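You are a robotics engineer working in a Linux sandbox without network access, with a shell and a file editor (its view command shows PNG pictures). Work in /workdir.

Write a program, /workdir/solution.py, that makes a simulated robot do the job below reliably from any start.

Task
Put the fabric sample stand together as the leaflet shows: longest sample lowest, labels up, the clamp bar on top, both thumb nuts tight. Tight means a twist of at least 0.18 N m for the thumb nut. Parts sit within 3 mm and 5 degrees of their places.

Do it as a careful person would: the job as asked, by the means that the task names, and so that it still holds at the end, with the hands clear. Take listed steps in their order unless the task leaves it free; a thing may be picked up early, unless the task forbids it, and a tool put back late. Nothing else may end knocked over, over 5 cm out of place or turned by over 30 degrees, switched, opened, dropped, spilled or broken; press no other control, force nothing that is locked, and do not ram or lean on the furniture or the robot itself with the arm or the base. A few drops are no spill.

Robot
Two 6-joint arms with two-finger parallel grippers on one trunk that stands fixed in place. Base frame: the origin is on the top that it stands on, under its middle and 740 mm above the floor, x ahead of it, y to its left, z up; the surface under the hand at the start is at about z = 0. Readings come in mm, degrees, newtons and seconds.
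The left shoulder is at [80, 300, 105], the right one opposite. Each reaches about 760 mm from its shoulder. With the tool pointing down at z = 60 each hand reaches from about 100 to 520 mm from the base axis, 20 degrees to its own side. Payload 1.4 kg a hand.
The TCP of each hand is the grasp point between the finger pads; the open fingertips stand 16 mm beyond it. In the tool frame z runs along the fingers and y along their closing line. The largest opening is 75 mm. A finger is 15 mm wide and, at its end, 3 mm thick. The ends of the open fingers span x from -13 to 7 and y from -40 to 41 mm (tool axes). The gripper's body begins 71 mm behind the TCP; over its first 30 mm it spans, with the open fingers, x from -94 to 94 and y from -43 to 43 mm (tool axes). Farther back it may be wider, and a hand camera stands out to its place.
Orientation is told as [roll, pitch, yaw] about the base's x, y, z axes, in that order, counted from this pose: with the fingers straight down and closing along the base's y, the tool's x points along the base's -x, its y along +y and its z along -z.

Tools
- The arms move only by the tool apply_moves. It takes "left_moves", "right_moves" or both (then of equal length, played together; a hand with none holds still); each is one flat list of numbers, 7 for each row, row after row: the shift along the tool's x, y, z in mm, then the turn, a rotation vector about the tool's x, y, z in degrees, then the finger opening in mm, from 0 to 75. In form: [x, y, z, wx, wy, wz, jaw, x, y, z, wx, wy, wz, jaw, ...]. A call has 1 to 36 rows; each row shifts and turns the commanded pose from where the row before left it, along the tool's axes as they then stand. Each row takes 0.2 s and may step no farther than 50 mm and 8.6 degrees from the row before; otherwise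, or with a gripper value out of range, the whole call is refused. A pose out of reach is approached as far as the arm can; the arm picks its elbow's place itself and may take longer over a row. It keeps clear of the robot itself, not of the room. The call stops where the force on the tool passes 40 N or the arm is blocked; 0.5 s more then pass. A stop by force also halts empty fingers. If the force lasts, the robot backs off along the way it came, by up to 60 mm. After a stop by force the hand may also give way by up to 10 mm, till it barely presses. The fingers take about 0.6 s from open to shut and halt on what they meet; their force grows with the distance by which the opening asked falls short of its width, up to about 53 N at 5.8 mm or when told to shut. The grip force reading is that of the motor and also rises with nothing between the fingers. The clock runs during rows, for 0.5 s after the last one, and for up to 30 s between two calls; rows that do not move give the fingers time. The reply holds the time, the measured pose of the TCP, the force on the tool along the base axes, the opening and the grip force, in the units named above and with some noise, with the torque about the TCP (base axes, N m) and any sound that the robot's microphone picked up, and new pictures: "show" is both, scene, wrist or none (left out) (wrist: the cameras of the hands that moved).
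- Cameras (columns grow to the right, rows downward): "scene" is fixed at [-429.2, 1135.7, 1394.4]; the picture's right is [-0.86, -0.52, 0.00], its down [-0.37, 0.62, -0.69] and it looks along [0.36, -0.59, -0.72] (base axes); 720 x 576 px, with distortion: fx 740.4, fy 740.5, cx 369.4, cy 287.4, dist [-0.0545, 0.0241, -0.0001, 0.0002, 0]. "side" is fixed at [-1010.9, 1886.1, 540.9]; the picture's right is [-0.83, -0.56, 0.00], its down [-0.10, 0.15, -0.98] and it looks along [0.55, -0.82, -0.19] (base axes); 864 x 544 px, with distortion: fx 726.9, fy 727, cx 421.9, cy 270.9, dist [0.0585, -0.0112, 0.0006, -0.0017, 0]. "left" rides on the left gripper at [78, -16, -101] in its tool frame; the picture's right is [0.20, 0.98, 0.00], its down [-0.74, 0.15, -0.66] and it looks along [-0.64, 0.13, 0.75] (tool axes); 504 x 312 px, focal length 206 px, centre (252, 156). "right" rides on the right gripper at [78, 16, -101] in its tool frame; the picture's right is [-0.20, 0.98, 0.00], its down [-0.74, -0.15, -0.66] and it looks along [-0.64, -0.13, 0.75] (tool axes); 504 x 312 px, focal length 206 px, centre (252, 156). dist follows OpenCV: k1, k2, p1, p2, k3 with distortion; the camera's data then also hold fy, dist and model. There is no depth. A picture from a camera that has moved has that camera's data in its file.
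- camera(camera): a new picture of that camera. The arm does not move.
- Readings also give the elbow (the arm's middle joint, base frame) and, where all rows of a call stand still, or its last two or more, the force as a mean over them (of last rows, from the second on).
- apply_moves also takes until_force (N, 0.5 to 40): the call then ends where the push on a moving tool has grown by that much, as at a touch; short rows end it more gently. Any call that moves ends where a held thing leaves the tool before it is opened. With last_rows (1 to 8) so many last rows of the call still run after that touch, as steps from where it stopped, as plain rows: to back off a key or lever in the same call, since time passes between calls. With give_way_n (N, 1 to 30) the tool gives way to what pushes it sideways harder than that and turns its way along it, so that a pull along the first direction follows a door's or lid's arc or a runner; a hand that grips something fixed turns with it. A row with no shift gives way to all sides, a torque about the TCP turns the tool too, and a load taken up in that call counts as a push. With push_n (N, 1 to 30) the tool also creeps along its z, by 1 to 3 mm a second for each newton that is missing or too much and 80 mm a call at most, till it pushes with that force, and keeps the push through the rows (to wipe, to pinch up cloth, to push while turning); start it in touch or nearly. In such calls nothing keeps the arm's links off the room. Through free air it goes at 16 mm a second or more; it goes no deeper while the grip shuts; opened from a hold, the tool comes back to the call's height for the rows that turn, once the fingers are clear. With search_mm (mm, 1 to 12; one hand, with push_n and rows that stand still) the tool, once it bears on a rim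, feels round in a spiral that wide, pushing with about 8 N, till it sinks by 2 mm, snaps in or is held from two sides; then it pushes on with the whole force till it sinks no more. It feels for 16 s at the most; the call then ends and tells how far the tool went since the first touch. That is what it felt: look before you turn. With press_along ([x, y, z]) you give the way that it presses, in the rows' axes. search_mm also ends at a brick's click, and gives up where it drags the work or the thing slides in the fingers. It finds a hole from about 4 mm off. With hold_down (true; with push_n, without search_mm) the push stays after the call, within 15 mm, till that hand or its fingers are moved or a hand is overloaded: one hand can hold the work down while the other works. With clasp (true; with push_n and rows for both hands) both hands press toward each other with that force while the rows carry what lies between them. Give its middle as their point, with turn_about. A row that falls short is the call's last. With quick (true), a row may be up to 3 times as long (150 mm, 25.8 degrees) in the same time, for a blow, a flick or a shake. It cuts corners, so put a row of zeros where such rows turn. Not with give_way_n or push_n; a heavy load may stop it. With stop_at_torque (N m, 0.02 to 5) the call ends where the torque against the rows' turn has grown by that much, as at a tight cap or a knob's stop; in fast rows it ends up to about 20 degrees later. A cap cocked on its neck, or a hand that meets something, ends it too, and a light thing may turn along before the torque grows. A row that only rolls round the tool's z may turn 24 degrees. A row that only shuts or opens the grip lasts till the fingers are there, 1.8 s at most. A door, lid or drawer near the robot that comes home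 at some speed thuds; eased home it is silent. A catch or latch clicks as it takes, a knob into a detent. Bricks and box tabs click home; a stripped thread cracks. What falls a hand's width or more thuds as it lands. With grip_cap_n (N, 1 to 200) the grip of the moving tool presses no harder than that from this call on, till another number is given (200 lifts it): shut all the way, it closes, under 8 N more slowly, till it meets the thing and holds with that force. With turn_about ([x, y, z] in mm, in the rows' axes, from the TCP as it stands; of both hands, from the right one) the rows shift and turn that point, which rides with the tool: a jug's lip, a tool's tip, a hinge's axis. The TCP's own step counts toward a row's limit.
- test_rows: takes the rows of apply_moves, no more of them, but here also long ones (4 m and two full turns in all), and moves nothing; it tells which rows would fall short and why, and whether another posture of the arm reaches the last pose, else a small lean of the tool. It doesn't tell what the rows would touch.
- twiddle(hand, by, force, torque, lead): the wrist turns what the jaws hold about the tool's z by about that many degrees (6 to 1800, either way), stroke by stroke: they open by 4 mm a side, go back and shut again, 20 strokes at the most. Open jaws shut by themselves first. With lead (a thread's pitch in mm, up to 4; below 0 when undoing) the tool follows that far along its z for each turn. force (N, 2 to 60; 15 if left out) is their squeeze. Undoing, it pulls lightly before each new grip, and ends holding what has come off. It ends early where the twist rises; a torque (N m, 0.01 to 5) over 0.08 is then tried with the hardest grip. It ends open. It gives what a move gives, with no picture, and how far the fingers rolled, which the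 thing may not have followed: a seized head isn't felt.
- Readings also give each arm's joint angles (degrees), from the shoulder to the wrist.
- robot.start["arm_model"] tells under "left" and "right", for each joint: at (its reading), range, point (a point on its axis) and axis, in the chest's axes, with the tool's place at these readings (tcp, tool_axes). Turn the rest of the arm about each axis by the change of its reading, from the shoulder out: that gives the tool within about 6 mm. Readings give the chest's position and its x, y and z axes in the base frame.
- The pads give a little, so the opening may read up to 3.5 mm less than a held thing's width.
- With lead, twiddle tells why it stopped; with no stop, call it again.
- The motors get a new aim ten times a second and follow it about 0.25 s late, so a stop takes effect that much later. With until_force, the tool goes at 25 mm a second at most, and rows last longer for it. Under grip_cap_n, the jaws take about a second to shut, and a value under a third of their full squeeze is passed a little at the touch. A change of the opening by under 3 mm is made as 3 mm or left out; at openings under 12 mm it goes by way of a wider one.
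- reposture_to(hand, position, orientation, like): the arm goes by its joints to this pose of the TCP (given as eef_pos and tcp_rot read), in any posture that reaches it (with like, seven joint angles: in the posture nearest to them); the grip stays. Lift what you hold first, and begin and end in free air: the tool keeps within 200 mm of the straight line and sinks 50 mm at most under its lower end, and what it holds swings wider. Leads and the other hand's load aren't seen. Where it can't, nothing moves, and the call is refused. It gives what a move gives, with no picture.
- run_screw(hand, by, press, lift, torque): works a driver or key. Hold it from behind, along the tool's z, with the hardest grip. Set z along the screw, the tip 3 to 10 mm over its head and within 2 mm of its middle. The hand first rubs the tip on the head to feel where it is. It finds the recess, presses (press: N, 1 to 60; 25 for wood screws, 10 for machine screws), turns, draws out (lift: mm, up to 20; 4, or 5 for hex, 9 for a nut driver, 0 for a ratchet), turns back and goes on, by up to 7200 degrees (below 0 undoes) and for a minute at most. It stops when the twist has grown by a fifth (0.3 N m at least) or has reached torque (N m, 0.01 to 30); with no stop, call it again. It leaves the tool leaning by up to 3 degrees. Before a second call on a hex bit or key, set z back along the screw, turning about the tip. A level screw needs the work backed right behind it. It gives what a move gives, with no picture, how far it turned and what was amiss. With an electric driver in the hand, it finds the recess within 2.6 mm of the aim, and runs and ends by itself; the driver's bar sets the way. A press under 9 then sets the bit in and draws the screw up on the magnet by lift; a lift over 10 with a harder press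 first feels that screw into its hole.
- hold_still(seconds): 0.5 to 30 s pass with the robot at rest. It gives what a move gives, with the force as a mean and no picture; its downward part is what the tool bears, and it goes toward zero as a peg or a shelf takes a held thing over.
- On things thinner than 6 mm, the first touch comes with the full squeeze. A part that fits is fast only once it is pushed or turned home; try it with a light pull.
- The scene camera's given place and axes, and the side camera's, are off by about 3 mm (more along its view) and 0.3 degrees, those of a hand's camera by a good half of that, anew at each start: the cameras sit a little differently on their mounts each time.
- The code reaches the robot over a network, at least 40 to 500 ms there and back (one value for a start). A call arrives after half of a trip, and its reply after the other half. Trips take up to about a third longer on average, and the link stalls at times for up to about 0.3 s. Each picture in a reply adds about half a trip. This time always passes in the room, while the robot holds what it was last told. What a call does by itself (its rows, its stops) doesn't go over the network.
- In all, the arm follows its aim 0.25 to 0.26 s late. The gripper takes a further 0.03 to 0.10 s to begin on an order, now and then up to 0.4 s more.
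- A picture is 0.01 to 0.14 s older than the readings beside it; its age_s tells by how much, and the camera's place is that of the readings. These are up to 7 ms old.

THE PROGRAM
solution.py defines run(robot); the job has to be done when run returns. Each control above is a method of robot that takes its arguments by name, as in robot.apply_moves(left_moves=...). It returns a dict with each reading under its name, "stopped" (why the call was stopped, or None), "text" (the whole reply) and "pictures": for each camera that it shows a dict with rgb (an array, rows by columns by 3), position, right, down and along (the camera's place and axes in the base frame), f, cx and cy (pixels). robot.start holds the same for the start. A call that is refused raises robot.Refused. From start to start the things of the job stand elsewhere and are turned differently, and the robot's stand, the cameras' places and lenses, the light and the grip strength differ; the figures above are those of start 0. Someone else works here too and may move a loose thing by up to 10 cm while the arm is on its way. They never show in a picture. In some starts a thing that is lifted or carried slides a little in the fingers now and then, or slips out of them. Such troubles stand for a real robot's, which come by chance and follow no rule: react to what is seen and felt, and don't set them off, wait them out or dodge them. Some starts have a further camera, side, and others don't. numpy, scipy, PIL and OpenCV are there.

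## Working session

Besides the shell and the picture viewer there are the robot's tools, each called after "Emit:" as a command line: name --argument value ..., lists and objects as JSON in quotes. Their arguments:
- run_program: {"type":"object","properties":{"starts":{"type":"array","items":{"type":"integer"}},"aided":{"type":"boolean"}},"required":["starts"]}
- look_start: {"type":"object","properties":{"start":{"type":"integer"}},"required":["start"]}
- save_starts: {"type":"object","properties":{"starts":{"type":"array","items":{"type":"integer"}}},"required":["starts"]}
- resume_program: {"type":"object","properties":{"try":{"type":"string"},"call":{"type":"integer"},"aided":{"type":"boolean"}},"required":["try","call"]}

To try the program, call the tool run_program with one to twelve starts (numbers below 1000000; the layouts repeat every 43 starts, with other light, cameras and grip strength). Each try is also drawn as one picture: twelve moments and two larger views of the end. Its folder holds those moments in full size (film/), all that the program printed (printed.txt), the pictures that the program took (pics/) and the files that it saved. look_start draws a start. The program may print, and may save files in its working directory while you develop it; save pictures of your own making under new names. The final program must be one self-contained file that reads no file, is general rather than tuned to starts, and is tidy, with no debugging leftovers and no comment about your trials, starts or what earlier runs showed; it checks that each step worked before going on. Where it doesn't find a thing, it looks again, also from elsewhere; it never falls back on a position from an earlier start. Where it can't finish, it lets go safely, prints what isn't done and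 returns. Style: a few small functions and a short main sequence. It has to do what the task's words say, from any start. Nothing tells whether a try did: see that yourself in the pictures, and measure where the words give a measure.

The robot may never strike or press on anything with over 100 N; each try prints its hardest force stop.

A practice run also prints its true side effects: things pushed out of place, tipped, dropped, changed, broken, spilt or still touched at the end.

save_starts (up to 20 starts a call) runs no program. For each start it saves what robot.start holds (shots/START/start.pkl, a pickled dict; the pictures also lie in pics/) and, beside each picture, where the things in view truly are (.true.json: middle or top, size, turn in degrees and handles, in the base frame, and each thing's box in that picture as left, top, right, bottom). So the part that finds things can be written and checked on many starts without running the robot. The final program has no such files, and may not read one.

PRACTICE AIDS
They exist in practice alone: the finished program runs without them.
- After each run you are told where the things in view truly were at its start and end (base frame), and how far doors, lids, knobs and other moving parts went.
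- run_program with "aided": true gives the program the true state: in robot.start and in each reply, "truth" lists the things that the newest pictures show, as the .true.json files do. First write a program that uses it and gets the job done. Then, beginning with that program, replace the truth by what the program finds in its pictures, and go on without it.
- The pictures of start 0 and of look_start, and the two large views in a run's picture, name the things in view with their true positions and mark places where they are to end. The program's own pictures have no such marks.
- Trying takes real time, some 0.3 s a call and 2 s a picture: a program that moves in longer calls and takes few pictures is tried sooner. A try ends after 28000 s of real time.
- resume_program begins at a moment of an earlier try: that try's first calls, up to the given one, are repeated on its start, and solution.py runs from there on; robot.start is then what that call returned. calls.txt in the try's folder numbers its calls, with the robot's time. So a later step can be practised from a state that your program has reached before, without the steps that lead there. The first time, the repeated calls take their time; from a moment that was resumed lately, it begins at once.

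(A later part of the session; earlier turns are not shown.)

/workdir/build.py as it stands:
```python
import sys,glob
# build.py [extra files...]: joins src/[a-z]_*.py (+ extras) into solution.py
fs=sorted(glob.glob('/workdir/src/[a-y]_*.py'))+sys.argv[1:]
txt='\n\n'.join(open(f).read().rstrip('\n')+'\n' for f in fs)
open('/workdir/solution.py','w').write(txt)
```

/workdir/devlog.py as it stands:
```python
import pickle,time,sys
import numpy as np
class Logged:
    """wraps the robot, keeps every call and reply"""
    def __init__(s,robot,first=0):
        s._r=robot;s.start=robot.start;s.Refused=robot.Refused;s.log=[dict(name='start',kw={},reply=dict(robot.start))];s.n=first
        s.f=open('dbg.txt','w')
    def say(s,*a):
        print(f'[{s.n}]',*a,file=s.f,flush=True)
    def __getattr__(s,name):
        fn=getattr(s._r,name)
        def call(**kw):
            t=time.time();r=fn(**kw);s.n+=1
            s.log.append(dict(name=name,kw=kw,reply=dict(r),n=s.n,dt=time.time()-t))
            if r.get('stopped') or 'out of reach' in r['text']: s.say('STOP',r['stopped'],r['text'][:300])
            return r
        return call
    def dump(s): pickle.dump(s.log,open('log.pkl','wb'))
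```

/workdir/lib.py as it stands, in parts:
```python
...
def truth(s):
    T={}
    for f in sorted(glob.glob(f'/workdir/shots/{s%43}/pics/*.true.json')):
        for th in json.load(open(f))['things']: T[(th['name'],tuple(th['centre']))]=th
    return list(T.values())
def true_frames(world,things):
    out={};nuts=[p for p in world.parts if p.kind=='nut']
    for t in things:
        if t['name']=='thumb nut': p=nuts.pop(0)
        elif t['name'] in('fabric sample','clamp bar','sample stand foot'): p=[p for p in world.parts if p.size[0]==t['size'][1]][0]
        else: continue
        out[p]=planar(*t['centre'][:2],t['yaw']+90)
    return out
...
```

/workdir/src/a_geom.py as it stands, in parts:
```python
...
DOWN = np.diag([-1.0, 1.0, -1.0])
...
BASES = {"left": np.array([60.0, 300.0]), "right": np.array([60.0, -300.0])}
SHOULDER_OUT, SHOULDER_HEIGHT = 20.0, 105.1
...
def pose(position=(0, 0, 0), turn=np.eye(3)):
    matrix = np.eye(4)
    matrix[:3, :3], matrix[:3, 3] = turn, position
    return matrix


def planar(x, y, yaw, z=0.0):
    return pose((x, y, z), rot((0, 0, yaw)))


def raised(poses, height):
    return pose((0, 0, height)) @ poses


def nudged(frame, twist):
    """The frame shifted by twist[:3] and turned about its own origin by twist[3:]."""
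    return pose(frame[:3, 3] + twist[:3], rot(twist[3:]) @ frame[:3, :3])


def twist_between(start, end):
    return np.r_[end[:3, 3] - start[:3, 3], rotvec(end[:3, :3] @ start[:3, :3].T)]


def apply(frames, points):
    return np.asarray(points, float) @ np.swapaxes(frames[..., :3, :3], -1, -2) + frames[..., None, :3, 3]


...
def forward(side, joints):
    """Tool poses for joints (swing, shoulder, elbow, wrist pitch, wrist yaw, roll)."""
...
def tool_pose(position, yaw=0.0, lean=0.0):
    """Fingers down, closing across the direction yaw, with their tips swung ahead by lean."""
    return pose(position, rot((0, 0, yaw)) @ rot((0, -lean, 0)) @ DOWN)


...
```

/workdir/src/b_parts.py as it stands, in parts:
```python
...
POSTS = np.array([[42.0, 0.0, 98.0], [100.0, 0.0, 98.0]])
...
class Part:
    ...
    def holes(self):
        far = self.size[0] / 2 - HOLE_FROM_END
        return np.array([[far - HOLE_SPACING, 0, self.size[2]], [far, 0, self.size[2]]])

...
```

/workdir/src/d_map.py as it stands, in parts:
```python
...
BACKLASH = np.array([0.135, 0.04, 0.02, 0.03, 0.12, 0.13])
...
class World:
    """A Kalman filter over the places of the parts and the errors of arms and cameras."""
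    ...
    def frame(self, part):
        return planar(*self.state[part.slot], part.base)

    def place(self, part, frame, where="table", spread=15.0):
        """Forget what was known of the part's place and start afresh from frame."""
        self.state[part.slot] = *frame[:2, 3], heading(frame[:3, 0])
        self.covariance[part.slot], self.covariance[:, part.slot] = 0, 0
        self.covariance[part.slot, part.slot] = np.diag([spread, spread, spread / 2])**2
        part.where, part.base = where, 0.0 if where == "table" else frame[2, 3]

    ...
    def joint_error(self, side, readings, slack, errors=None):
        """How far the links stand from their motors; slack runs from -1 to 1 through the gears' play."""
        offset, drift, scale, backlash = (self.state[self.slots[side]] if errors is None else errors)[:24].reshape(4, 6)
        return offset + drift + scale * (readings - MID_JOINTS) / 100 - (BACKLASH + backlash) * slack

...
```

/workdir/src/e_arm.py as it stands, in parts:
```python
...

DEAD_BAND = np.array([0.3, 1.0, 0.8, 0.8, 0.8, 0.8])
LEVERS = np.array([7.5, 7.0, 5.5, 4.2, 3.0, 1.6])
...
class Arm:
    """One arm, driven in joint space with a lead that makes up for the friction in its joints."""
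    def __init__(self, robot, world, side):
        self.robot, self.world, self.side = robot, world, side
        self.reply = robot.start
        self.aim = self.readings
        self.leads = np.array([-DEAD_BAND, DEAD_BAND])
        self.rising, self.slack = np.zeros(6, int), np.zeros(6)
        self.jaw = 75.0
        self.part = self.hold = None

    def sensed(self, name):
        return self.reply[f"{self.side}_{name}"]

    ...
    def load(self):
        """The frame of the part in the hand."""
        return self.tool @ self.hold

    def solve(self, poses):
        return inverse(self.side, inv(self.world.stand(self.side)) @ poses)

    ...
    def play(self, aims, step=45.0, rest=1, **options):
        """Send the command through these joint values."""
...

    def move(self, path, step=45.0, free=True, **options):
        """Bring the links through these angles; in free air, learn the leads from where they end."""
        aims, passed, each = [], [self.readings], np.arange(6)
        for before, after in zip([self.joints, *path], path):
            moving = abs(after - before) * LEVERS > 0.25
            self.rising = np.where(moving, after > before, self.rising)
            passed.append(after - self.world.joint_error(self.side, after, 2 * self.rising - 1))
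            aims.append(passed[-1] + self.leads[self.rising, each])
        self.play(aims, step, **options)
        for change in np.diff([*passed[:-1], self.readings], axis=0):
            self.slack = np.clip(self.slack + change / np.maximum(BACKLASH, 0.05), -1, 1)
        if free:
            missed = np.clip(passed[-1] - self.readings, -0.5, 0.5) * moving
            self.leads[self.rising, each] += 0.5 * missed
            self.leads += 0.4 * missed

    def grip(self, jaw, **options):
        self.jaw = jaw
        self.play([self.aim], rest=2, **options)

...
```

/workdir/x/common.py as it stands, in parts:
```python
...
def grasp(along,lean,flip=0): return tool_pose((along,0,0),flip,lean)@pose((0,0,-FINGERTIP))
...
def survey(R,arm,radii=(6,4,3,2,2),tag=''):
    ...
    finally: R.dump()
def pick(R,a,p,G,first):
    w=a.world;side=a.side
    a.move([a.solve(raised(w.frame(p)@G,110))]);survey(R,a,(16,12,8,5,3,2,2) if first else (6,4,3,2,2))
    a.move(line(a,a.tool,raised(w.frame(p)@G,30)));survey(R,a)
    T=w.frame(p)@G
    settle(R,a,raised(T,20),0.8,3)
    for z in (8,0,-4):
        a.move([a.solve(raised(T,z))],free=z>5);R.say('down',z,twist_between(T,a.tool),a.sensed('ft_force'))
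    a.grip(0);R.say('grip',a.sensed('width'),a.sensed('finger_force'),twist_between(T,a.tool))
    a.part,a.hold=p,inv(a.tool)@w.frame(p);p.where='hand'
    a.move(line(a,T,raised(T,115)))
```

```bash
cd /workdir && python3 - <<'EOF'
s=open('src/e_arm.py').read()
old=s[s.index("    def move(self"):s.index("    def grip(self")]
new='''    def sync(self):
        """Make sure of the commanded pose; the hand has to be in free air."""
        self.aim = self.readings
        tool = forward(self.side, self.aim)
        turn = Rotation.from_matrix(tool[:3, :3] @ DOWN).as_euler("xyz", degrees=True)
        self.reply = self.robot.reposture_to(hand=self.side, position=tool[:3, 3].tolist(), orientation=turn.tolist())

    def move(self, path, **options):
        """Bring the links through these angles."""
        aims, passed = [], [self.readings]
        for before, after in zip([self.joints, *path], path):
            self.way = np.where(abs(after - before) * LEVERS > 0.3, np.sign(after - before), self.way)
            passed.append(after - self.world.joint_error(self.side, after, self.way))
            aims.append(passed[-1] + self.way * DEAD_BAND + self.trim)
        self.play(aims, **options)
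        self.track(passed[:-1])

    def track(self, passed):
        """Follow the play in the gears along the readings passed."""
        for change in np.diff([*passed, self.readings], axis=0):
            self.slack = np.clip(self.slack + change / BACKLASH.max(), -1, 1)

    def line(self, target, start=None, spacing=25.0, **options):
        """Move the tool straight to the target."""
        start = self.tool if start is None else start
        twist = twist_between(start, target)
        count = int(max(norm(twist[:3]) / spacing, norm(twist[3:]) / 8)) + 1
        self.move(self.solve(np.array([nudged(start, twist * (k + 1) / count) for k in range(count)])), **options)

    def hover(self, target, rise=10.0):
        """Come to the target from above, each joint always from the same side, and learn from what is missed."""
        goal, above = self.solve(np.array([target, raised(target, rise)]))
        way = np.where(abs(goal - above) * LEVERS > 4, np.sign(goal - above), 1)
        back = above - way * np.maximum(0, 4 / LEVERS - way * (goal - above))
        self.move([above, back, back, (back + goal) / 2, goal])
        self.trim += 0.7 * np.clip(goal - self.joints, -1.5, 1.5)

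    def dip(self, depth):
        """Lower the tool by the shoulder alone, which leaves its place over the stand as it is."""
        start = self.readings
        lever = norm(self.tool[:2, 3] - BASES[self.side]) - SHOULDER_OUT
        turn = np.eye(6)[1] * (np.degrees(depth / lever) + np.sign(depth) * DEAD_BAND[1])
        self.play([start + self.trim + turn * share for share in (0.4, 0.7, 1)])
        self.track([start])

'''
s=s.replace(old,new).replace('''        self.leads = np.array([-DEAD_BAND, DEAD_BAND])
        self.rising, self.slack = np.zeros(6, int), np.zeros(6)
''','''        self.way, self.slack, self.trim = np.zeros((3, 6))
''').replace("DEAD_BAND = np.array([0.3, 1.0, 0.8, 0.8, 0.8, 0.8])","DEAD_BAND = np.array([0.25, 0.9, 0.65, 0.8, 0.75, 0.75])")
open('src/e_arm.py','w').write(s)
s=open('x/common.py').read()
s=s[:s.index('def pick(')]+'''def pick(R,a,p,G,first,zs=(-4,)):
    w=a.world;side=a.side;a.trim*=0
    a.move([a.solve(raised(w.frame(p)@G,110))]);survey(R,a,(16,12,8,5,3,2,2) if first else (6,4,3,2,2))
    a.line(raised(w.frame(p)@G,30));survey(R,a)
    T=w.frame(p)@G
    for i in range(3):
        a.hover(raised(T,14));e=twist_between(raised(T,14),a.tool);R.say('hover',e)
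        if norm(e[:2])<1.5 and abs(e[2])<3: break
    for z in zs:
        a.line(raised(T,z),spacing=5);R.say('down',z,twist_between(T,a.tool),a.sensed('ft_force'))
    a.grip(0);R.say('grip',a.sensed('width'),a.sensed('finger_force'),twist_between(T,a.tool))
    a.part,a.hold=p,inv(a.tool)@w.frame(p);p.where='hand'
    survey(R,a);a.trim*=0
    a.line(raised(T,115))
def tr(a,p,R):
    return [(t['centre'],t['yaw'],t['tilt']) for t in R.log[-1]['reply']['truth'] if t['size'][1]==p.size[0] or p.kind=='nut' and 'nut' in t['name'] and t['centre'][2]>12]
def thread(R,a,goal,holes,posts):
    tried=[];grid=np.array(list(product(np.arange(-5,5.1,.25),repeat=2)))
    chance=np.exp(-.5*(grid**2).sum(1)/1.3**2)+.01*np.exp(-.5*(grid**2).sum(1)/3**2)
    for i in range(40):
        gain=cv2.GaussianBlur(chance.reshape(41,41),(0,0),2).ravel();off=grid[gain.argmax()]
        a.hover(pose((*off,104))@goal@inv(a.hold))
        d=apply(a.load,holes)-posts;at=d.mean(0);yaw=twist_between(goal,a.load)[5]
        ok=gain[norm(grid-at[:2],axis=1).argmin()]>.6*gain.max() and abs(yaw)<.6 and at[2]>1.5
        R.say('hover',off,at,twist_between(goal,a.load)[3:],ok)
        if not ok: continue
        a.dip(at[2]+8);d=apply(a.load,holes)-posts;R.say('  dip',d.ravel(),a.sensed('ft_force'))
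        if d[:,2].max()<-4: return d.mean(0)[:2]
        chance*=1-.85*np.exp(-(norm(grid-at[:2],axis=1)/.9)**4)
'''
open('x/common.py','w').write(s)
EOF
cat > x/e4.py <<'EOF'
def main(R):
    w=World(R.start)
    for p,F in lib.true_frames(w,lib.truth(0)).items(): w.place(p,F,spread=1.0)
    arms={s:Arm(R,w,s) for s in BASES}
    for a in arms.values(): a.sync()
    for k,(side,pi,along,lean) in enumerate([('right',1,45,22),('left',2,50,22),('left',5,25,22),('right',4,40,22)]):
        a=arms[side];p=w.parts[pi];G=grasp(along,lean)
        pick(R,a,p,G,k<2)
        goal=w.frame(w.foot)@pose((POSTS[1,0]-p.holes[1,0],0,0))
        sg=1 if side=='left' else -1
        a.move([a.solve(pose((0,sg*105,112))@goal@inv(a.hold))]);survey(R,a);R.say('est',a.load[:3,3],tr(a,p,R))
        goal=w.frame(w.foot)@pose((POSTS[1,0]-p.holes[1,0],0,0))
        a.move([a.solve(raised(goal,116)@inv(a.hold))])
        for rep in range(2):
            off=thread(R,a,goal,p.holes*[1,1,0],apply(w.frame(w.foot),POSTS))
            if rep==0: a.dip(-20)
        if off is None: return
        g=pose((*off,0))@goal
        for z in (19+8*k+6,19+8*k-5):
            a.line(raised(g,z)@inv(a.hold),spacing=12,step=12);R.say('ins',z,twist_between(goal,a.load),a.sensed('ft_force'))
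        a.grip(72);a.part=None;w.place(p,raised(goal,19+8*k),'stand',1)
        T=a.tool;a.line(raised(T,135-T[2,3]));survey(R,a);R.say(tr(a,p,R));a.trim*=0
        a.move([a.solve(tool_pose((380,sg*290,135),0,10))])
    a=arms['right'];p=w.parts[-1];F=w.frame(p);F=planar(*F[:2,3],30);w.place(p,F,spread=1);G=raised(grasp(0,24),4)
    pick(R,a,p,G,False,(0,))
    survey(R,a);R.say('est',a.load[:3,3],tr(a,p,R))
    post=apply(w.frame(w.foot),POSTS)[0];goal=planar(*post[:2],70)
    a.move([a.solve(pose((20,-60,115))@goal@inv(a.hold))]);survey(R,a);R.say('est',a.load[:3,3],tr(a,p,R))
    pickle.dump((w.state,w.covariance,a.hold,a.aim,a.trim,a.slack,R.n),open('/workdir/x/ck.pkl','wb'))
EOF
python3 build.py x/common.py x/e4.py
```

```text
(no output)
```

Emit:
run_program --starts '[0]' --aided true

```text
start 0: the program ran to its end; ended at 415 s after 258 calls; force stops 0; side effects: samples yellow is still touched; picture: runs/013_start0/film.png
truly, at the start (base frame, mm): fabric sample middle [326.0, -241.0, 4.0], turned -90.0 degrees; fabric sample middle [351.0, 142.0, 4.0], turned -87.0 degrees; fabric sample middle [382.0, 447.0, 4.0], turned 46.0 degrees; fabric sample middle [361.0, -112.0, 4.0], turned -113.0 degrees; fabric sample middle [425.0, 258.0, 4.0], turned -91.0 degrees; fabric sample middle [448.0, -393.0, 4.0], turned -140.0 degrees; fabric sample middle [239.0, -382.0, 4.0], turned 53.0 degrees; clamp bar middle [121.0, -56.0, 5.0], turned 132.0 degrees; thumb nut middle [84.0, 121.0, 9.0], turned -24.0 degrees; thumb nut middle [500.0, -70.0, 9.0], turned -24.0 degrees; sample stand foot middle [365.0, 20.0, 49.0], turned -90.0 degrees; sample stand leaflet middle [662.0, 22.0, 133.0], turned -90.0 degrees
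truly, at the end (base frame, mm): fabric sample middle [361.0, 19.0, 24.0], turned -89.0 degrees; fabric sample middle [373.0, 19.0, 32.0], turned -90.0 degrees; fabric sample middle [382.0, 447.0, 4.0], turned 46.0 degrees; fabric sample middle [398.0, 23.0, 106.0], turned -90.0 degrees; fabric sample middle [403.0, 20.0, 40.0], turned -90.0 degrees; fabric sample middle [448.0, -393.0, 4.0], turned -140.0 degrees; fabric sample middle [239.0, -382.0, 4.0], turned 53.0 degrees; clamp bar middle [121.0, -56.0, 5.0], turned 132.0 degrees; thumb nut middle [84.0, 121.0, 9.0], turned -24.0 degrees; thumb nut middle [500.0, -70.0, 9.0], turned -24.0 degrees; sample stand foot middle [365.0, 20.0, 49.0], turned -90.0 degrees; sample stand leaflet middle [662.0, 22.0, 133.0], turned -90.0 degrees
```

```bash
cd /workdir && cat $(ls -d runs/* | tail -1)/dbg.txt | cut -c1-170
```

```text
[4] tool change [-3.47 -0.33  1.78  0.17 -0.24 -0.34] [('foot', 36.0, 0.97), ('navy', 47.0, 1.0), ('yell', 50.0, 0.92), ('beig', 99.0, 0.66), ('seco', 30.0, 0.97)]
[6] tool change [-0.13 -0.36  0.11  0.07 -0.03  0.03] [('foot', 16.0, 0.88), ('navy', 59.0, 1.0), ('yell', 54.0, 1.0), ('beig', 66.0, 0.55), ('seco', 30.0, 0.93)]
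[7] hover [-0.6  -0.28  0.94 -0.   -0.21 -0.24]
[8] down -4 [-2.02 -0.64  2.91 -0.17  0.25  0.21] [-3.3, 0.5, 11.7]
[9] grip 49.0 52.9 [-0.12 -0.45  3.02 -0.17 -0.15  0.51]
[10] hold change [ 0.82  0.35 -1.32  0.2   0.19 -0.18] (41, np.float64(0.975609756097561))
[10] tool change [-0.11  0.02  0.45 -0.03 -0.05 -0.09] [('foot', 11.0, 0.82), ('yell', 56.0, 1.0), ('beig', 70.0, 0.53), ('seco', 30.0, 0.67)]
[13] hold change [ 1.76  1.04  0.69  0.01 -0.14 -0.09] (41, np.float64(1.0))
[13] tool change [-1.44  0.44 -1.41 -0.03  0.37  0.32] [('foot', 57.0, 0.95), ('teal', 27.0, 1.0), ('beig', 70.0, 0.9)]
[13] est [357.18 -83.75 106.74] [([357.0, -84.0, 110.0], -90.0, 1)]
[15] hover [0. 0.] [0.41 0.05 3.1 ] [-0.49  0.33  0.17] True
[16]   dip [ 0.6  -0.03  1.54  0.6   0.33  1.15] [-1.7, -1.4, 1.6]
[17] hover [-0.75 -0.25] [ 0.31 -3.11  3.05] [-0.51  0.07 -0.23] False
[18] hover [-0.75 -0.25] [-1.46  0.9   3.21] [ 0.13  0.28 -0.06] True
[19]   dip [-1.28  1.55  1.95 -1.28  1.57  1.66] [-1.6, -1.0, 1.4]
[20] hover [-0.5  -0.75] [-1.08  0.3   4.7 ] [-0.14 -0.02  0.22] True
[21]   dip [-1.6   0.67  2.28 -1.6   0.96  1.94] [-2.1, -2.5, 1.5]
[22] hover [-0.25 -1.  ] [ 0.16 -1.86  6.08] [ 0.23  0.19 -0.23] True
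[23]   dip [ 0.3  -1.75  1.57  0.29 -1.89  1.11] [-1.8, -2.4, -0.5]
[24] hover [0.25 1.25] [-0.55  1.94  6.35] [-0.15  0.18  0.42] True
[25]   dip [-0.28  2.4   2.32 -0.28  2.91  1.9 ] [-0.9, -1.1, 0.9]
[26] hover [-0.5  -0.75] [-1.4  -0.68  3.85] [-0.05  0.08  0.06] True
[27]   dip [-1.32 -0.64  2.56 -1.32 -0.58  2.41] [-1.0, -0.6, -0.7]
[28] hover [0.75 1.  ] [ 2.28  1.41 10.01] [ 0.32 -0.21 -0.18] False
[29] hover [0.75 1.  ] [0.47 1.41 3.77] [-0.15  0.18 -0.08] True
[30]   dip [0.14 1.48 2.13 0.14 1.43 1.78] [-2.6, -2.7, -0.6]
[31] hover [ 1.25 -0.5 ] [ 1.8  -1.04  4.54] [ 0.04  0.08 -0.1 ] True
[32]   dip [ 1.89 -0.49  3.43  1.89 -0.55  3.36] [-1.1, -0.2, 0.2]
[33] hover [ 0.   -0.75] [-0.78 -1.98  5.61] [ 0.05 -0.02 -0.  ] False
[34] hover [ 0.   -0.75] [ 0.48 -0.69 12.38] [ 0.52 -0.61  0.19] True
[35]   dip [ 0.3  -0.58 -5.53  0.29 -0.35 -6.54] [-1.1, -0.6, -0.7]
[37] hover [0. 0.] [-0.23 -0.23  4.27] [-0.15  0.18  0.02] True
[38]   dip [-0.14 -0.26 -3.16 -0.15 -0.2  -4.03] [-1.7, -2.0, -0.4]
[39] hover [0.75 0.5 ] [ 2.28  1.11 10.03] [-0.04 -0.13 -0.04] False
[40] hover [0.75 0.5 ] [0.31 2.11 3.63] [-0.14 -0.22 -0.07] False
[41] hover [0.75 0.5 ] [-0.61 -0.2   5.34] [-0.05  0.08  0.16] False
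[42] hover [0.75 0.5 ] [ 2.33  0.83 11.74] [ 0.7  -0.4  -0.03] False
[43] hover [0.75 0.5 ] [-0.1   1.31  4.43] [-0.15  0.08 -0.08] True
[44]   dip [0.05 1.96 2.01 0.05 1.92 1.77] [-2.9, -2.6, 1.7]
[45] hover [1. 0.] [ 1.01 -0.64  3.9 ] [-0.49  0.33 -0.13] True
[46]   dip [ 0.5  -1.15 -0.08  0.5  -1.28 -0.76] [-1.2, -1.1, -1.1]
[47] hover [-1.25  0.25] [-1.78 -0.06  3.42] [ 0.05 -0.02  0.2 ] True
[48]   dip [-1.42  0.15  2.26 -1.42  0.37  2.16] [-0.7, -0.3, -1.1]
[49] hover [1.   0.75] [ 1.94  0.99 12.53] [ 0.51 -0.4  -0.31] False
[50] hover [1.   0.75] [1.89 0.79 5.93] [0.04 0.09 0.1 ] True
[51]   dip [1.3  0.39 1.36 1.3  0.61 0.89] [-2.5, -1.2, 1.2]
[52] hover [-0.5  -1.25] [-0.09 -2.87  3.03] [-0.87  0.04  0.02] False
[53] hover [-0.5  -1.25] [-2.37 -0.44  3.13] [0.41 0.28 0.05] False
[54] hover [-0.5  -1.25] [-1.5  -1.66  9.09] [ 0.24 -0.32  0.08] False
[55] hover [-0.5  -1.25] [-0.19 -1.33  8.  ] [ 0.23 -0.01 -0.03] True
[56]   dip [  0.06  -1.17  -9.12   0.04  -1.21 -10.64] [-3.3, -2.5, -0.9]
[57] ins 25 [-0.37  0.6  24.95 -0.06  0.38  0.22] [3.4, 2.4, 1.4]
[58] ins 14 [ 0.22  0.19 23.1   0.43 -0.12  0.18] [0.5, 1.2, 3.0]
[61] tool change [ 0.86 -0.14 -1.72 -0.27 -0.06 -0.21] [('foot', 59.0, 0.97), ('teal', 37.0, 0.97), ('yell', 59.0, 0.95), ('red ', 41.0, 1.0), ('seco', 30.0, 1.0)]
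[61] [([361.0, 19.0, 24.0], -89.0, 0)]
[64] tool change [-2.04  2.28 -1.26  1.23  0.38 -3.17] [('foot', 54.0, 0.76), ('teal', 41.0, 1.0), ('gree', 54.0, 0.8), ('red ', 93.0, 0.96), ('seco', 30.0, 0.77)]
[66] tool change [ 1.41  0.89  0.25 -0.04  0.2   0.09] [('foot', 29.0, 0.79), ('teal', 53.0, 1.0), ('gree', 45.0, 0.67), ('red ', 72.0, 0.96), ('seco', 8.0, 0.62)]
[67] hover [-0.62 -1.07 -0.52 -0.05 -0.11 -0.06]
[68] down -4 [-0.49  0.18  1.7   0.13  0.03  0.27] [-2.1, -0.9, 6.6]
[69] grip 48.8 53.2 [ 0.31  1.28  1.2   0.35 -0.25  0.54]
[70] hold change [ 0.68 -0.18 -0.26  0.    0.51  0.06] (37, np.float64(1.0))
[70] tool change [ 0.    0.01  0.19  0.01 -0.03  0.05] [('foot', 22.0, 0.86), ('gree', 43.0, 0.56), ('red ', 63.0, 0.98)]
[73] hold change [-0.33  0.38  0.35 -0.08 -0.14  0.01] (36, np.float64(1.0))
[73] tool change [ 0.13  0.7  -0.1   0.06  0.01 -0.03] [('foot', 48.0, 0.58), ('gree', 42.0, 0.71), ('red ', 82.0, 1.0), ('seco', 30.0, 0.73)]
[73] est [369.9  127.31 107.28] [([370.0, 127.0, 111.0], -90.0, 1)]
[75] hover [0. 0.] [-0.86 -0.19  6.87] [-0.08  0.17  0.04] True
[76]   dip [-0.89 -0.02 -4.   -0.9   0.05 -5.17] [0.2, 0.4, 0.0]
[78] hover [0. 0.] [0.66 0.73 5.2 ] [ 0.14 -0.22  0.21] True
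[79]   dip [  0.55   0.7  -10.93   0.53   0.99 -12.33] [-1.4, 1.2, -1.8]
[80] ins 33 [ 0.91  0.71 30.83  0.61  0.39  0.45] [0.9, -2.0, 1.8]
[81] ins 22 [ 0.92 -0.36 29.13 -0.36  0.1   0.28] [1.2, -1.7, 4.5]
[84] tool change [ 0.42 -0.51  0.14 -0.01 -0.14 -0.1 ] [('foot', 44.0, 0.95), ('yell', 19.0, 1.0), ('red ', 65.0, 1.0), ('seco', 30.0, 1.0)]
[84] [([373.0, 19.0, 32.0], -90.0, 0)]
[87] tool change [ 0.01  0.74  0.01 -0.13  0.07  0.16] [('foot', 16.0, 0.75), ('gree', 55.0, 0.91), ('red ', 41.0, 1.0)]
[89] tool change [-0.12  0.18 -0.19 -0.11  0.04  0.01] [('gree', 43.0, 0.79), ('red ', 53.0, 1.0)]
[90] hover [ 0.82 -0.79  2.16  0.05  0.09 -0.01]
[91] down -4 [-0.15 -0.12  1.35 -0.03 -0.    0.5 ] [-2.2, -1.5, 7.3]
[92] grip 48.8 52.7 [ 1.32  1.89  1.16  0.46 -0.37  0.89]
[93] hold change [ 0.38 -0.08 -0.99  0.58  0.1  -0.26] (35, np.float64(1.0))
[93] tool change [ 0.55 -0.4   0.48 -0.   -0.12 -0.04] [('gree', 46.0, 0.76)]
[96] hold change [ 0.49  0.36  0.21 -0.23  0.22  0.39] (35, np.float64(0.9714285714285714))
[96] tool change [-0.64 -0.52  0.12 -0.04  0.07 -0.21] [('foot', 35.0, 0.46), ('gree', 39.0, 0.64), ('seco', 30.0, 0.77)]
[96] est [399.91 124.95 110.11] [([400.0, 125.0, 114.0], -90.0, 1)]
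[98] hover [0. 0.] [ 0.42 -1.19  3.16] [0.47 0.37 0.1 ] True
[99]   dip [ 0.34 -1.28 -3.59  0.33 -1.09 -4.68] [-0.8, 0.8, 0.4]
[100] hover [-0.25  0.25] [-2.05  0.06  7.08] [-0.29  0.05 -0.15] False
[101] hover [-0.25  0.25] [1.43 1.23 6.6 ] [-0.03 -0.28  0.16] False
[102] hover [-0.25  0.25] [-1.14 -0.24  8.05] [ 0.05 -0.07 -0.2 ] True
[103]   dip [-1.21 -0.05 -6.77 -1.22 -0.23 -8.2 ] [-0.3, -0.2, -0.1]
[105] hover [0. 0.] [1.25 0.41 4.85] [-0.24  0.01  0.29] True
[106]   dip [ 1.88 -0.4  -0.14  1.88 -0.1  -0.53] [-1.3, 1.0, 2.8]
[107] hover [-0.25  0.  ] [-0.77 -0.8   1.07] [ 0.57  0.38 -0.06] False
[108] hover [-0.25  0.  ] [-0.32  1.21  5.42] [-0.03 -0.06  0.07] True
[109]   dip [ 0.34  0.47 -0.61  0.34  0.58 -1.03] [-1.8, 0.9, 1.2]
[110] hover [-0.25 -0.5 ] [ 1.05 -2.   12.99] [-0.47 -0.41 -0.14] False
[111] hover [-0.25 -0.5 ] [-0.71 -0.4   5.41] [0.22 0.15 0.09] True
[112]   dip [ -0.77  -0.5   -8.84  -0.79  -0.32 -10.39] [-1.0, 0.5, -1.0]
[113] ins 41 [-0.7  -0.37 37.57 -0.09 -0.08  0.37] [1.7, -2.4, 0.6]
[114] ins 30 [-0.56 -0.25 35.51 -0.17 -0.27  0.36] [-0.4, -1.2, 7.4]
[117] tool change [ 0.76  1.1   0.53  0.03 -0.07  0.08] [('foot', 39.0, 1.0), ('yell', 7.0, 1.0), ('seco', 30.0, 1.0)]
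[117] [([403.0, 20.0, 40.0], -90.0, 0)]
[120] tool change [ 1.14  0.97  0.19  0.19 -0.06  0.12] [('foot', 19.0, 0.26), ('yell', 39.0, 0.95), ('beig', 95.0, 0.84), ('seco', 30.0, 1.0)]
[122] tool change [-0.3  -0.07 -0.36 -0.03  0.1  -0.  ] [('foot', 25.0, 0.24), ('yell', 51.0, 0.84), ('beig', 49.0, 0.88), ('seco', 17.0, 1.0)]
[123] hover [ 0.47 -0.81  2.13  0.33 -0.17  0.09]
[124] down -4 [-0.5  -0.09  3.68  0.06  0.11  0.65] [0.1, -0.1, 7.8]
[125] grip 49.0 53.2 [-0.6  -0.59  3.58 -0.19 -0.01  0.78]
[126] hold change [-1.62  0.18 -0.49  1.09 -0.66 -0.45] (34, np.float64(0.7647058823529411))
[126] tool change [ 0.35 -0.43  0.39 -0.04 -0.07 -0.02] [('foot', 28.0, 0.43), ('beig', 63.0, 0.84), ('seco', 20.0, 0.9)]
[129] hold change [-0.9   0.43  1.9   0.25  0.48  0.81] (34, np.float64(0.7058823529411765))
[129] tool change [ 0.    0.37 -0.22  0.05  0.04  0.04] [('foot', 32.0, 0.44), ('beig', 55.0, 0.95)]
[129] est [391.52 -84.71 113.14] [([394.0, -85.0, 115.0], -90.0, 1)]
[131] hover [0. 0.] [ 1.7  -3.09  3.24] [-0.66  0.21 -0.04] False
[132] hover [0. 0.] [-0.8  -0.5   3.03] [-0.38  0.21  0.08] True
[133]   dip [-0.46  0.59  1.84 -0.46  0.74  1.64] [-1.4, -3.1, 0.1]
[134] hover [0.5  0.25] [-1.12  2.17  3.07] [-0.21  0.42 -0.04] False
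[135] hover [0.5  0.25] [1.11 1.28 5.42] [0.45 0.23 0.12] True
[136]   dip [1.2  1.38 2.46 1.2  1.51 1.95] [-2.5, -2.9, -0.8]
[137] hover [ 0.5  -0.25] [ 0.21 -1.52  6.06] [0.18 0.12 0.01] True
[138]   dip [-0.12 -0.79  3.28 -0.12 -0.68  2.87] [-0.6, 0.6, 0.1]
[139] hover [0.25 0.25] [-1.01  0.08  5.46] [-0.19 -0.09  0.16] False
[140] hover [0.25 0.25] [-1.36 -0.22  6.82] [-0.2   0.12 -0.04] False
[141] hover [0.25 0.25] [ 1.89 -0.45  4.77] [ 0.09 -0.08  0.07] False
[142] hover [0.25 0.25] [1.06 1.07 6.67] [ 0.18 -0.28 -0.19] False
[143] hover [0.25 0.25] [ 1.15 -0.05  6.71] [-0.02  0.13  0.03] True
[144]   dip [ 0.19 -0.07  2.07  0.19  0.04  1.55] [0.3, -0.5, 1.6]
[145] hover [-0.25  0.75] [-2.4   1.58  5.38] [ 0.18 -0.19  0.11] False
[146] hover [-0.25  0.75] [-0.6  -1.43  3.37] [-0.49  0.61 -0.16] False
[147] hover [-0.25  0.75] [-1.8   1.82  3.88] [-0.49  0.31  0.24] False
[148] hover [-0.25  0.75] [ 0.28 -0.72  6.28] [ 0.27 -0.08 -0.15] False
[149] hover [-0.25  0.75] [-0.27  1.    5.1 ] [-0.21  0.22  0.16] True
[150]   dip [-0.44  1.18  2.91 -0.44  1.49  2.61] [-0.6, -0.1, 0.1]
[151] hover [ 0.25 -0.25] [0.71 0.48 8.23] [ 0.17 -0.07 -0.29] False
[152] hover [ 0.25 -0.25] [-0.06 -0.29  6.39] [-0.09 -0.29  0.1 ] True
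[153]   dip [-0.15 -0.45 -2.7  -0.15 -0.36 -3.3 ] [-2.5, -1.6, -1.4]
[154] hover [-1.5  0.5] [-1.35  0.28  5.96] [0.18 0.02 0.01] True
[155]   dip [-0.96  0.81  1.61 -0.96  0.84  1.32] [-1.4, -0.8, -0.3]
[156] hover [ 1.5 -1. ] [ 1.31 -1.69  5.69] [-0.   -0.19 -0.06] True
[157]   dip [ 1.56 -1.31  2.1   1.56 -1.32  1.93] [-2.6, -1.8, -0.5]
[158] hover [-1.25 -1.5 ] [ 1.23 -1.51  5.82] [-0.17  0.08  0.16] False
[159] hover [-1.25 -1.5 ] [-1.06  0.68  6.63] [ 0.17  0.12 -0.09] False
[160] hover [-1.25 -1.5 ] [-1.6  -0.26  7.28] [-0.   -0.19  0.14] False
[161] hover [-1.25 -1.5 ] [-0.97 -2.28  8.15] [ 0.47 -0.39 -0.27] True
[162]   dip [-1.71 -2.22  5.4  -1.71 -2.43  5.5 ] [-0.2, 0.2, 0.7]
[163] hover [-1.    1.75] [0.45 1.16 4.82] [0.08 0.12 0.07] True
[164]   dip [0.05 1.35 3.74 0.05 1.47 3.48] [-1.0, -1.2, -0.4]
[165] hover [-1.25  1.5 ] [-1.53  2.94  7.34] [-0.11 -0.28  0.1 ] False
[166] hover [-1.25  1.5 ] [-1.95  1.29  6.61] [-0.21  0.12 -0.04] True
[167]   dip [-2.39  0.7   2.83 -2.39  0.73  2.38] [-1.2, -1.0, -0.2]
[168] hover [-1.75 -1.  ] [-1.62 -0.82  5.92] [ 0.28 -0.19 -0.05] True
[169]   dip [-1.44 -0.73  2.78 -1.44 -0.74  2.7 ] [-0.5, -0.8, -0.7]
[170] hover [ 2.   -0.25] [ 1.63 -0.94  4.85] [ 0.17  0.12 -0.09] True
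[171]   dip [ 2.19 -0.38  1.91  2.19 -0.48  1.47] [-2.7, -2.4, 0.0]
[172] hover [-0.5  2. ] [-1.47  2.21  5.59] [-0.59  0.31  0.11] True
[173]   dip [-0.53  2.87  3.   -0.53  3.09  2.68] [-1.5, -1.9, -1.6]
[174] hover [2.25 0.5 ] [4.04 1.48 8.07] [ 0.45 -0.46 -0.07] False
[175] hover [2.25 0.5 ] [3.93 0.13 7.82] [ 0.26 -0.06 -0.15] False
[176] hover [2.25 0.5 ] [1.59 0.49 8.27] [ 0.09 -0.38  0.08] True
[177]   dip [1.95 0.69 2.24 1.95 0.79 2.15] [-1.9, -2.8, 1.7]
[178] hover [0.   2.25] [-0.04  2.88  4.9 ] [0.07 0.13 0.17] True
[179]   dip [0.67 3.47 3.12 0.67 3.65 2.97] [-0.8, -2.2, -0.8]
[180] hover [-2.5  0. ] [-2.12 -0.35  5.97] [-0.19 -0.09 -0.14] True
[181]   dip [-1.8  -0.08  3.88 -1.8  -0.16  3.87] [-1.4, -0.3, 0.5]
[182] hover [-0.5   1.75] [-1.58  1.68  6.27] [ 0.18 -0.18  0.01] False
[183] hover [-0.5   1.75] [-0.78  1.25  5.5 ] [-0.02  0.22  0.13] True
[184]   dip [-0.76  1.76  4.02 -0.76  1.95  3.7 ] [0.4, 0.5, 0.2]
[185] hover [2.5 0. ] [2.76 0.08 3.91] [-0.2   0.12  0.06] True
[186]   dip [3.36 0.57 2.04 3.36 0.62 1.74] [-2.8, -2.2, -1.3]
[187] hover [ 0.25 -0.5 ] [ 1.19 -1.78  6.87] [-0.01 -0.08 -0.16] False
[188] hover [ 0.25 -0.5 ] [0.88 0.14 7.02] [-0.11  0.02  0.1 ] False
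[189] hover [ 0.25 -0.5 ] [0.74 0.21 7.19] [ 0.37 -0.28 -0.21] True
[190]   dip [ 0.53  0.06  2.48  0.53 -0.11  2.4 ] [-1.9, -1.7, -0.4]
[192] hover [0. 0.] [-0.06  0.87  5.42] [0.08 0.12 0.07] True
[193]   dip [-0.23  1.39  2.79 -0.23  1.53  2.43] [-0.7, -1.5, -0.5]
[194] hover [ 0.  -0.5] [-0.34 -1.12  6.65] [-0.2   0.01 -0.04] True
[195]   dip [-0.98 -1.42  1.25 -0.99 -1.31  0.75] [-0.9, -1.2, -0.6]
[196] hover [ 0.75 -0.25] [ 0.39 -0.32  4.01] [-0.11  0.32 -0.11] True
[197]   dip [ 0.23 -0.22  1.68  0.23 -0.17  1.28] [-3.5, -2.6, -1.1]
[198] hover [-1.25  0.  ] [-1.1   1.2   5.35] [-0.1  -0.09 -0.  ] True
[199]   dip [-1.36  0.91  2.65 -1.36  0.91  2.59] [0.4, 0.4, 0.6]
[200] hover [-1.25 -0.25] [-0.57  0.36  7.4 ] [ 0.46 -0.28  0.03] True
[201]   dip [-1.99 -0.45  4.03 -1.99 -0.23  3.83] [0.5, -0.3, 1.1]
[202] hover [1.25 0.5 ] [1.33 0.92 7.6 ] [-0.21 -0.07  0.06] True
[203]   dip [0.74 0.21 2.7  0.74 0.33 2.35] [0.6, 0.6, 0.8]
[204] hover [ 1.5  -0.75] [-0.46 -1.13  6.57] [0.09 0.02 0.17] False
[205] hover [ 1.5  -0.75] [ 1.83 -1.85  5.85] [ 0.08  0.12 -0.03] False
[206] hover [ 1.5  -0.75] [ 1.35 -0.68  6.48] [-0.   -0.28 -0.06] True
[207]   dip [ 1.44 -0.14  1.87  1.44  0.04  1.59] [-0.6, -1.2, 1.5]
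[208] hover [-1.5 -0.5] [-0.89 -1.06  5.26] [ 0.09  0.11 -0.03] True
[209]   dip [ 0.15 -0.18  1.62  0.15 -0.14  1.2 ] [-2.9, -2.4, -1.4]
[210] hover [-1.75  0.  ] [-2.4   1.36  5.65] [-0.2  -0.09 -0.14] False
[211] hover [-1.75  0.  ] [-0.79 -0.92  6.16] [0.18 0.12 0.01] False
[212] hover [-1.75  0.  ] [-0.82 -0.02  4.67] [-0.19 -0.09  0.26] False
[213] hover [-1.75  0.  ] [-1.67 -0.05  5.04] [-0.2   0.11 -0.14] True
[214]   dip [-1.67 -0.15 -0.84 -1.67 -0.23 -1.46] [-2.7, -2.7, -1.6]
[215] hover [ 0.75 -1.75] [ 0.18 -0.87  8.07] [ 0.36 -0.08 -0.11] False
[216] hover [ 0.75 -1.75] [ 0.74 -2.29  5.28] [-0.    0.01  0.03] True
[217]   dip [ 0.88 -2.    1.99  0.88 -1.94  1.65] [-0.9, -2.0, 1.1]
[218] hover [0.25 2.  ] [0.27 1.91 7.39] [0.07 0.13 0.17] True
[219]   dip [-0.1   2.19  1.66 -0.11  2.44  0.96] [-1.8, -2.7, -0.8]
[220] hover [2. 0.] [1.69 1.48 6.33] [-0.2  -0.28 -0.14] True
[221]   dip [0.41 0.05 1.31 0.41 0.04 1.07] [0.7, 0.4, 1.2]
[222] hover [2. 0.] [ 1.15 -0.3   5.03] [-0.11  0.12 -0.  ] True
[223]   dip [ 1.19 -0.11  1.88  1.19 -0.07  1.49] [-1.1, -2.1, 0.0]
[224] hover [-2.   -1.25] [-0.03 -1.58  5.  ] [ 0.09 -0.09 -0.13] True
[225]   dip [-0.75 -2.25  1.72 -0.75 -2.13  1.43] [-1.6, -1.7, 0.3]
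[226] hover [-2.   -1.25] [-3.81  0.58  4.93] [-0.2   0.21  0.16] False
[227] hover [-2.   -1.25] [-1.68 -2.19  7.56] [ 0.38 -0.39 -0.01] True
[228]   dip [-2.3  -2.84  1.51 -2.3  -2.86  1.23] [-2.1, -1.4, 0.8]
[229] hover [2.5 0. ] [ 1.68 -1.52  6.81] [0.07 0.33 0.07] True
[230]   dip [ 1.82 -1.03  1.71  1.81 -0.92  0.9 ] [-2.7, -2.0, 0.3]
[231] hover [2.5 0. ] [2.15 0.84 3.97] [-0.4   0.22  0.08] True
[232]   dip [2.57 1.02 1.2  2.57 1.21 0.95] [0.9, 0.4, 3.3]
[233] hover [-2.25  1.  ] [-2.29 -1.42  5.27] [-0.1   0.11 -0.  ] True
[234]   dip [-2.41 -1.1   1.54 -2.41 -1.05  1.07] [-2.1, -1.0, -1.5]
[235] hover [-2.25  1.  ] [-2.    0.41  4.63] [-0.01  0.21 -0.07] True
[236]   dip [-2.38  0.72 -0.35 -2.39  0.7  -1.04] [-2.3, -2.4, -1.3]
[237] hover [-1.    2.25] [-1.24  2.83  5.3 ] [-0.02  0.12 -0.06] True
[238]   dip [-1.72  3.27  1.85 -1.73  3.29  1.45] [-0.7, -1.3, -0.9]
[239] hover [ 2.5  -0.25] [2.47 0.43 8.55] [ 0.17 -0.27  0.11] False
[240] hover [ 2.5  -0.25] [2.   0.73 6.4 ] [-0.11  0.03 -0.  ] False
[241] hover [ 2.5  -0.25] [ 2.77 -0.7   7.1 ] [ 0.18 -0.38  0.11] True
[242]   dip [ 2.04 -1.55  2.11  2.04 -1.31  2.06] [-1.3, -1.3, 0.0]
[243] hover [-2.   1.5] [-2.67  1.75  5.04] [0.08 0.11 0.07] True
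[244]   dip [-2.49  1.78  1.88 -2.49  1.9   1.5 ] [-1.7, -1.5, -1.0]
[245] hover [-0.5  2. ] [-0.35  1.62  7.24] [-0.02 -0.18 -0.26] True
[246]   dip [-0.86  1.14  4.21 -0.86  1.13  4.11] [-0.5, 0.3, 0.8]
[247] hover [-0.5 -2.5] [-0.48 -2.5   4.54] [-0.01  0.41 -0.07] True
[248]   dip [-0.56 -2.36  1.73 -0.56 -2.32  1.1 ] [-2.6, -2.9, -1.0]
[249] hover [1.  2.5] [0.68 3.79 5.59] [-0.3  -0.18  0.12] False
[250] hover [1.  2.5] [0.5  1.14 5.34] [ 0.08 -0.08 -0.13] True
[251]   dip [1.28 1.67 1.35 1.28 1.7  1.04] [-3.4, -2.7, -0.2]
[252] hover [1.   2.75] [1.01 1.25 4.54] [-0.41  0.43 -0.02] False
[253] hover [1.   2.75] [0.94 3.55 3.84] [-0.03  0.33  0.03] False
[254] hover [1.   2.75] [-0.03  2.5   6.49] [0.07 0.13 0.17] True
[255]   dip [-0.2   2.15  2.9  -0.2   2.4   2.47] [-0.9, -0.9, -0.2]
[256] hover [-0.75 -0.25] [-1.07 -0.32  5.3 ] [-0.09 -0.29 -0.  ] True
[257]   dip [-1.04 -0.34 -1.12 -1.04 -0.34 -1.45] [-2.9, -2.4, -1.6]
[258] hover [1.25 2.5 ] [2.63 2.84 7.07] [0.16 0.04 0.01] False
```

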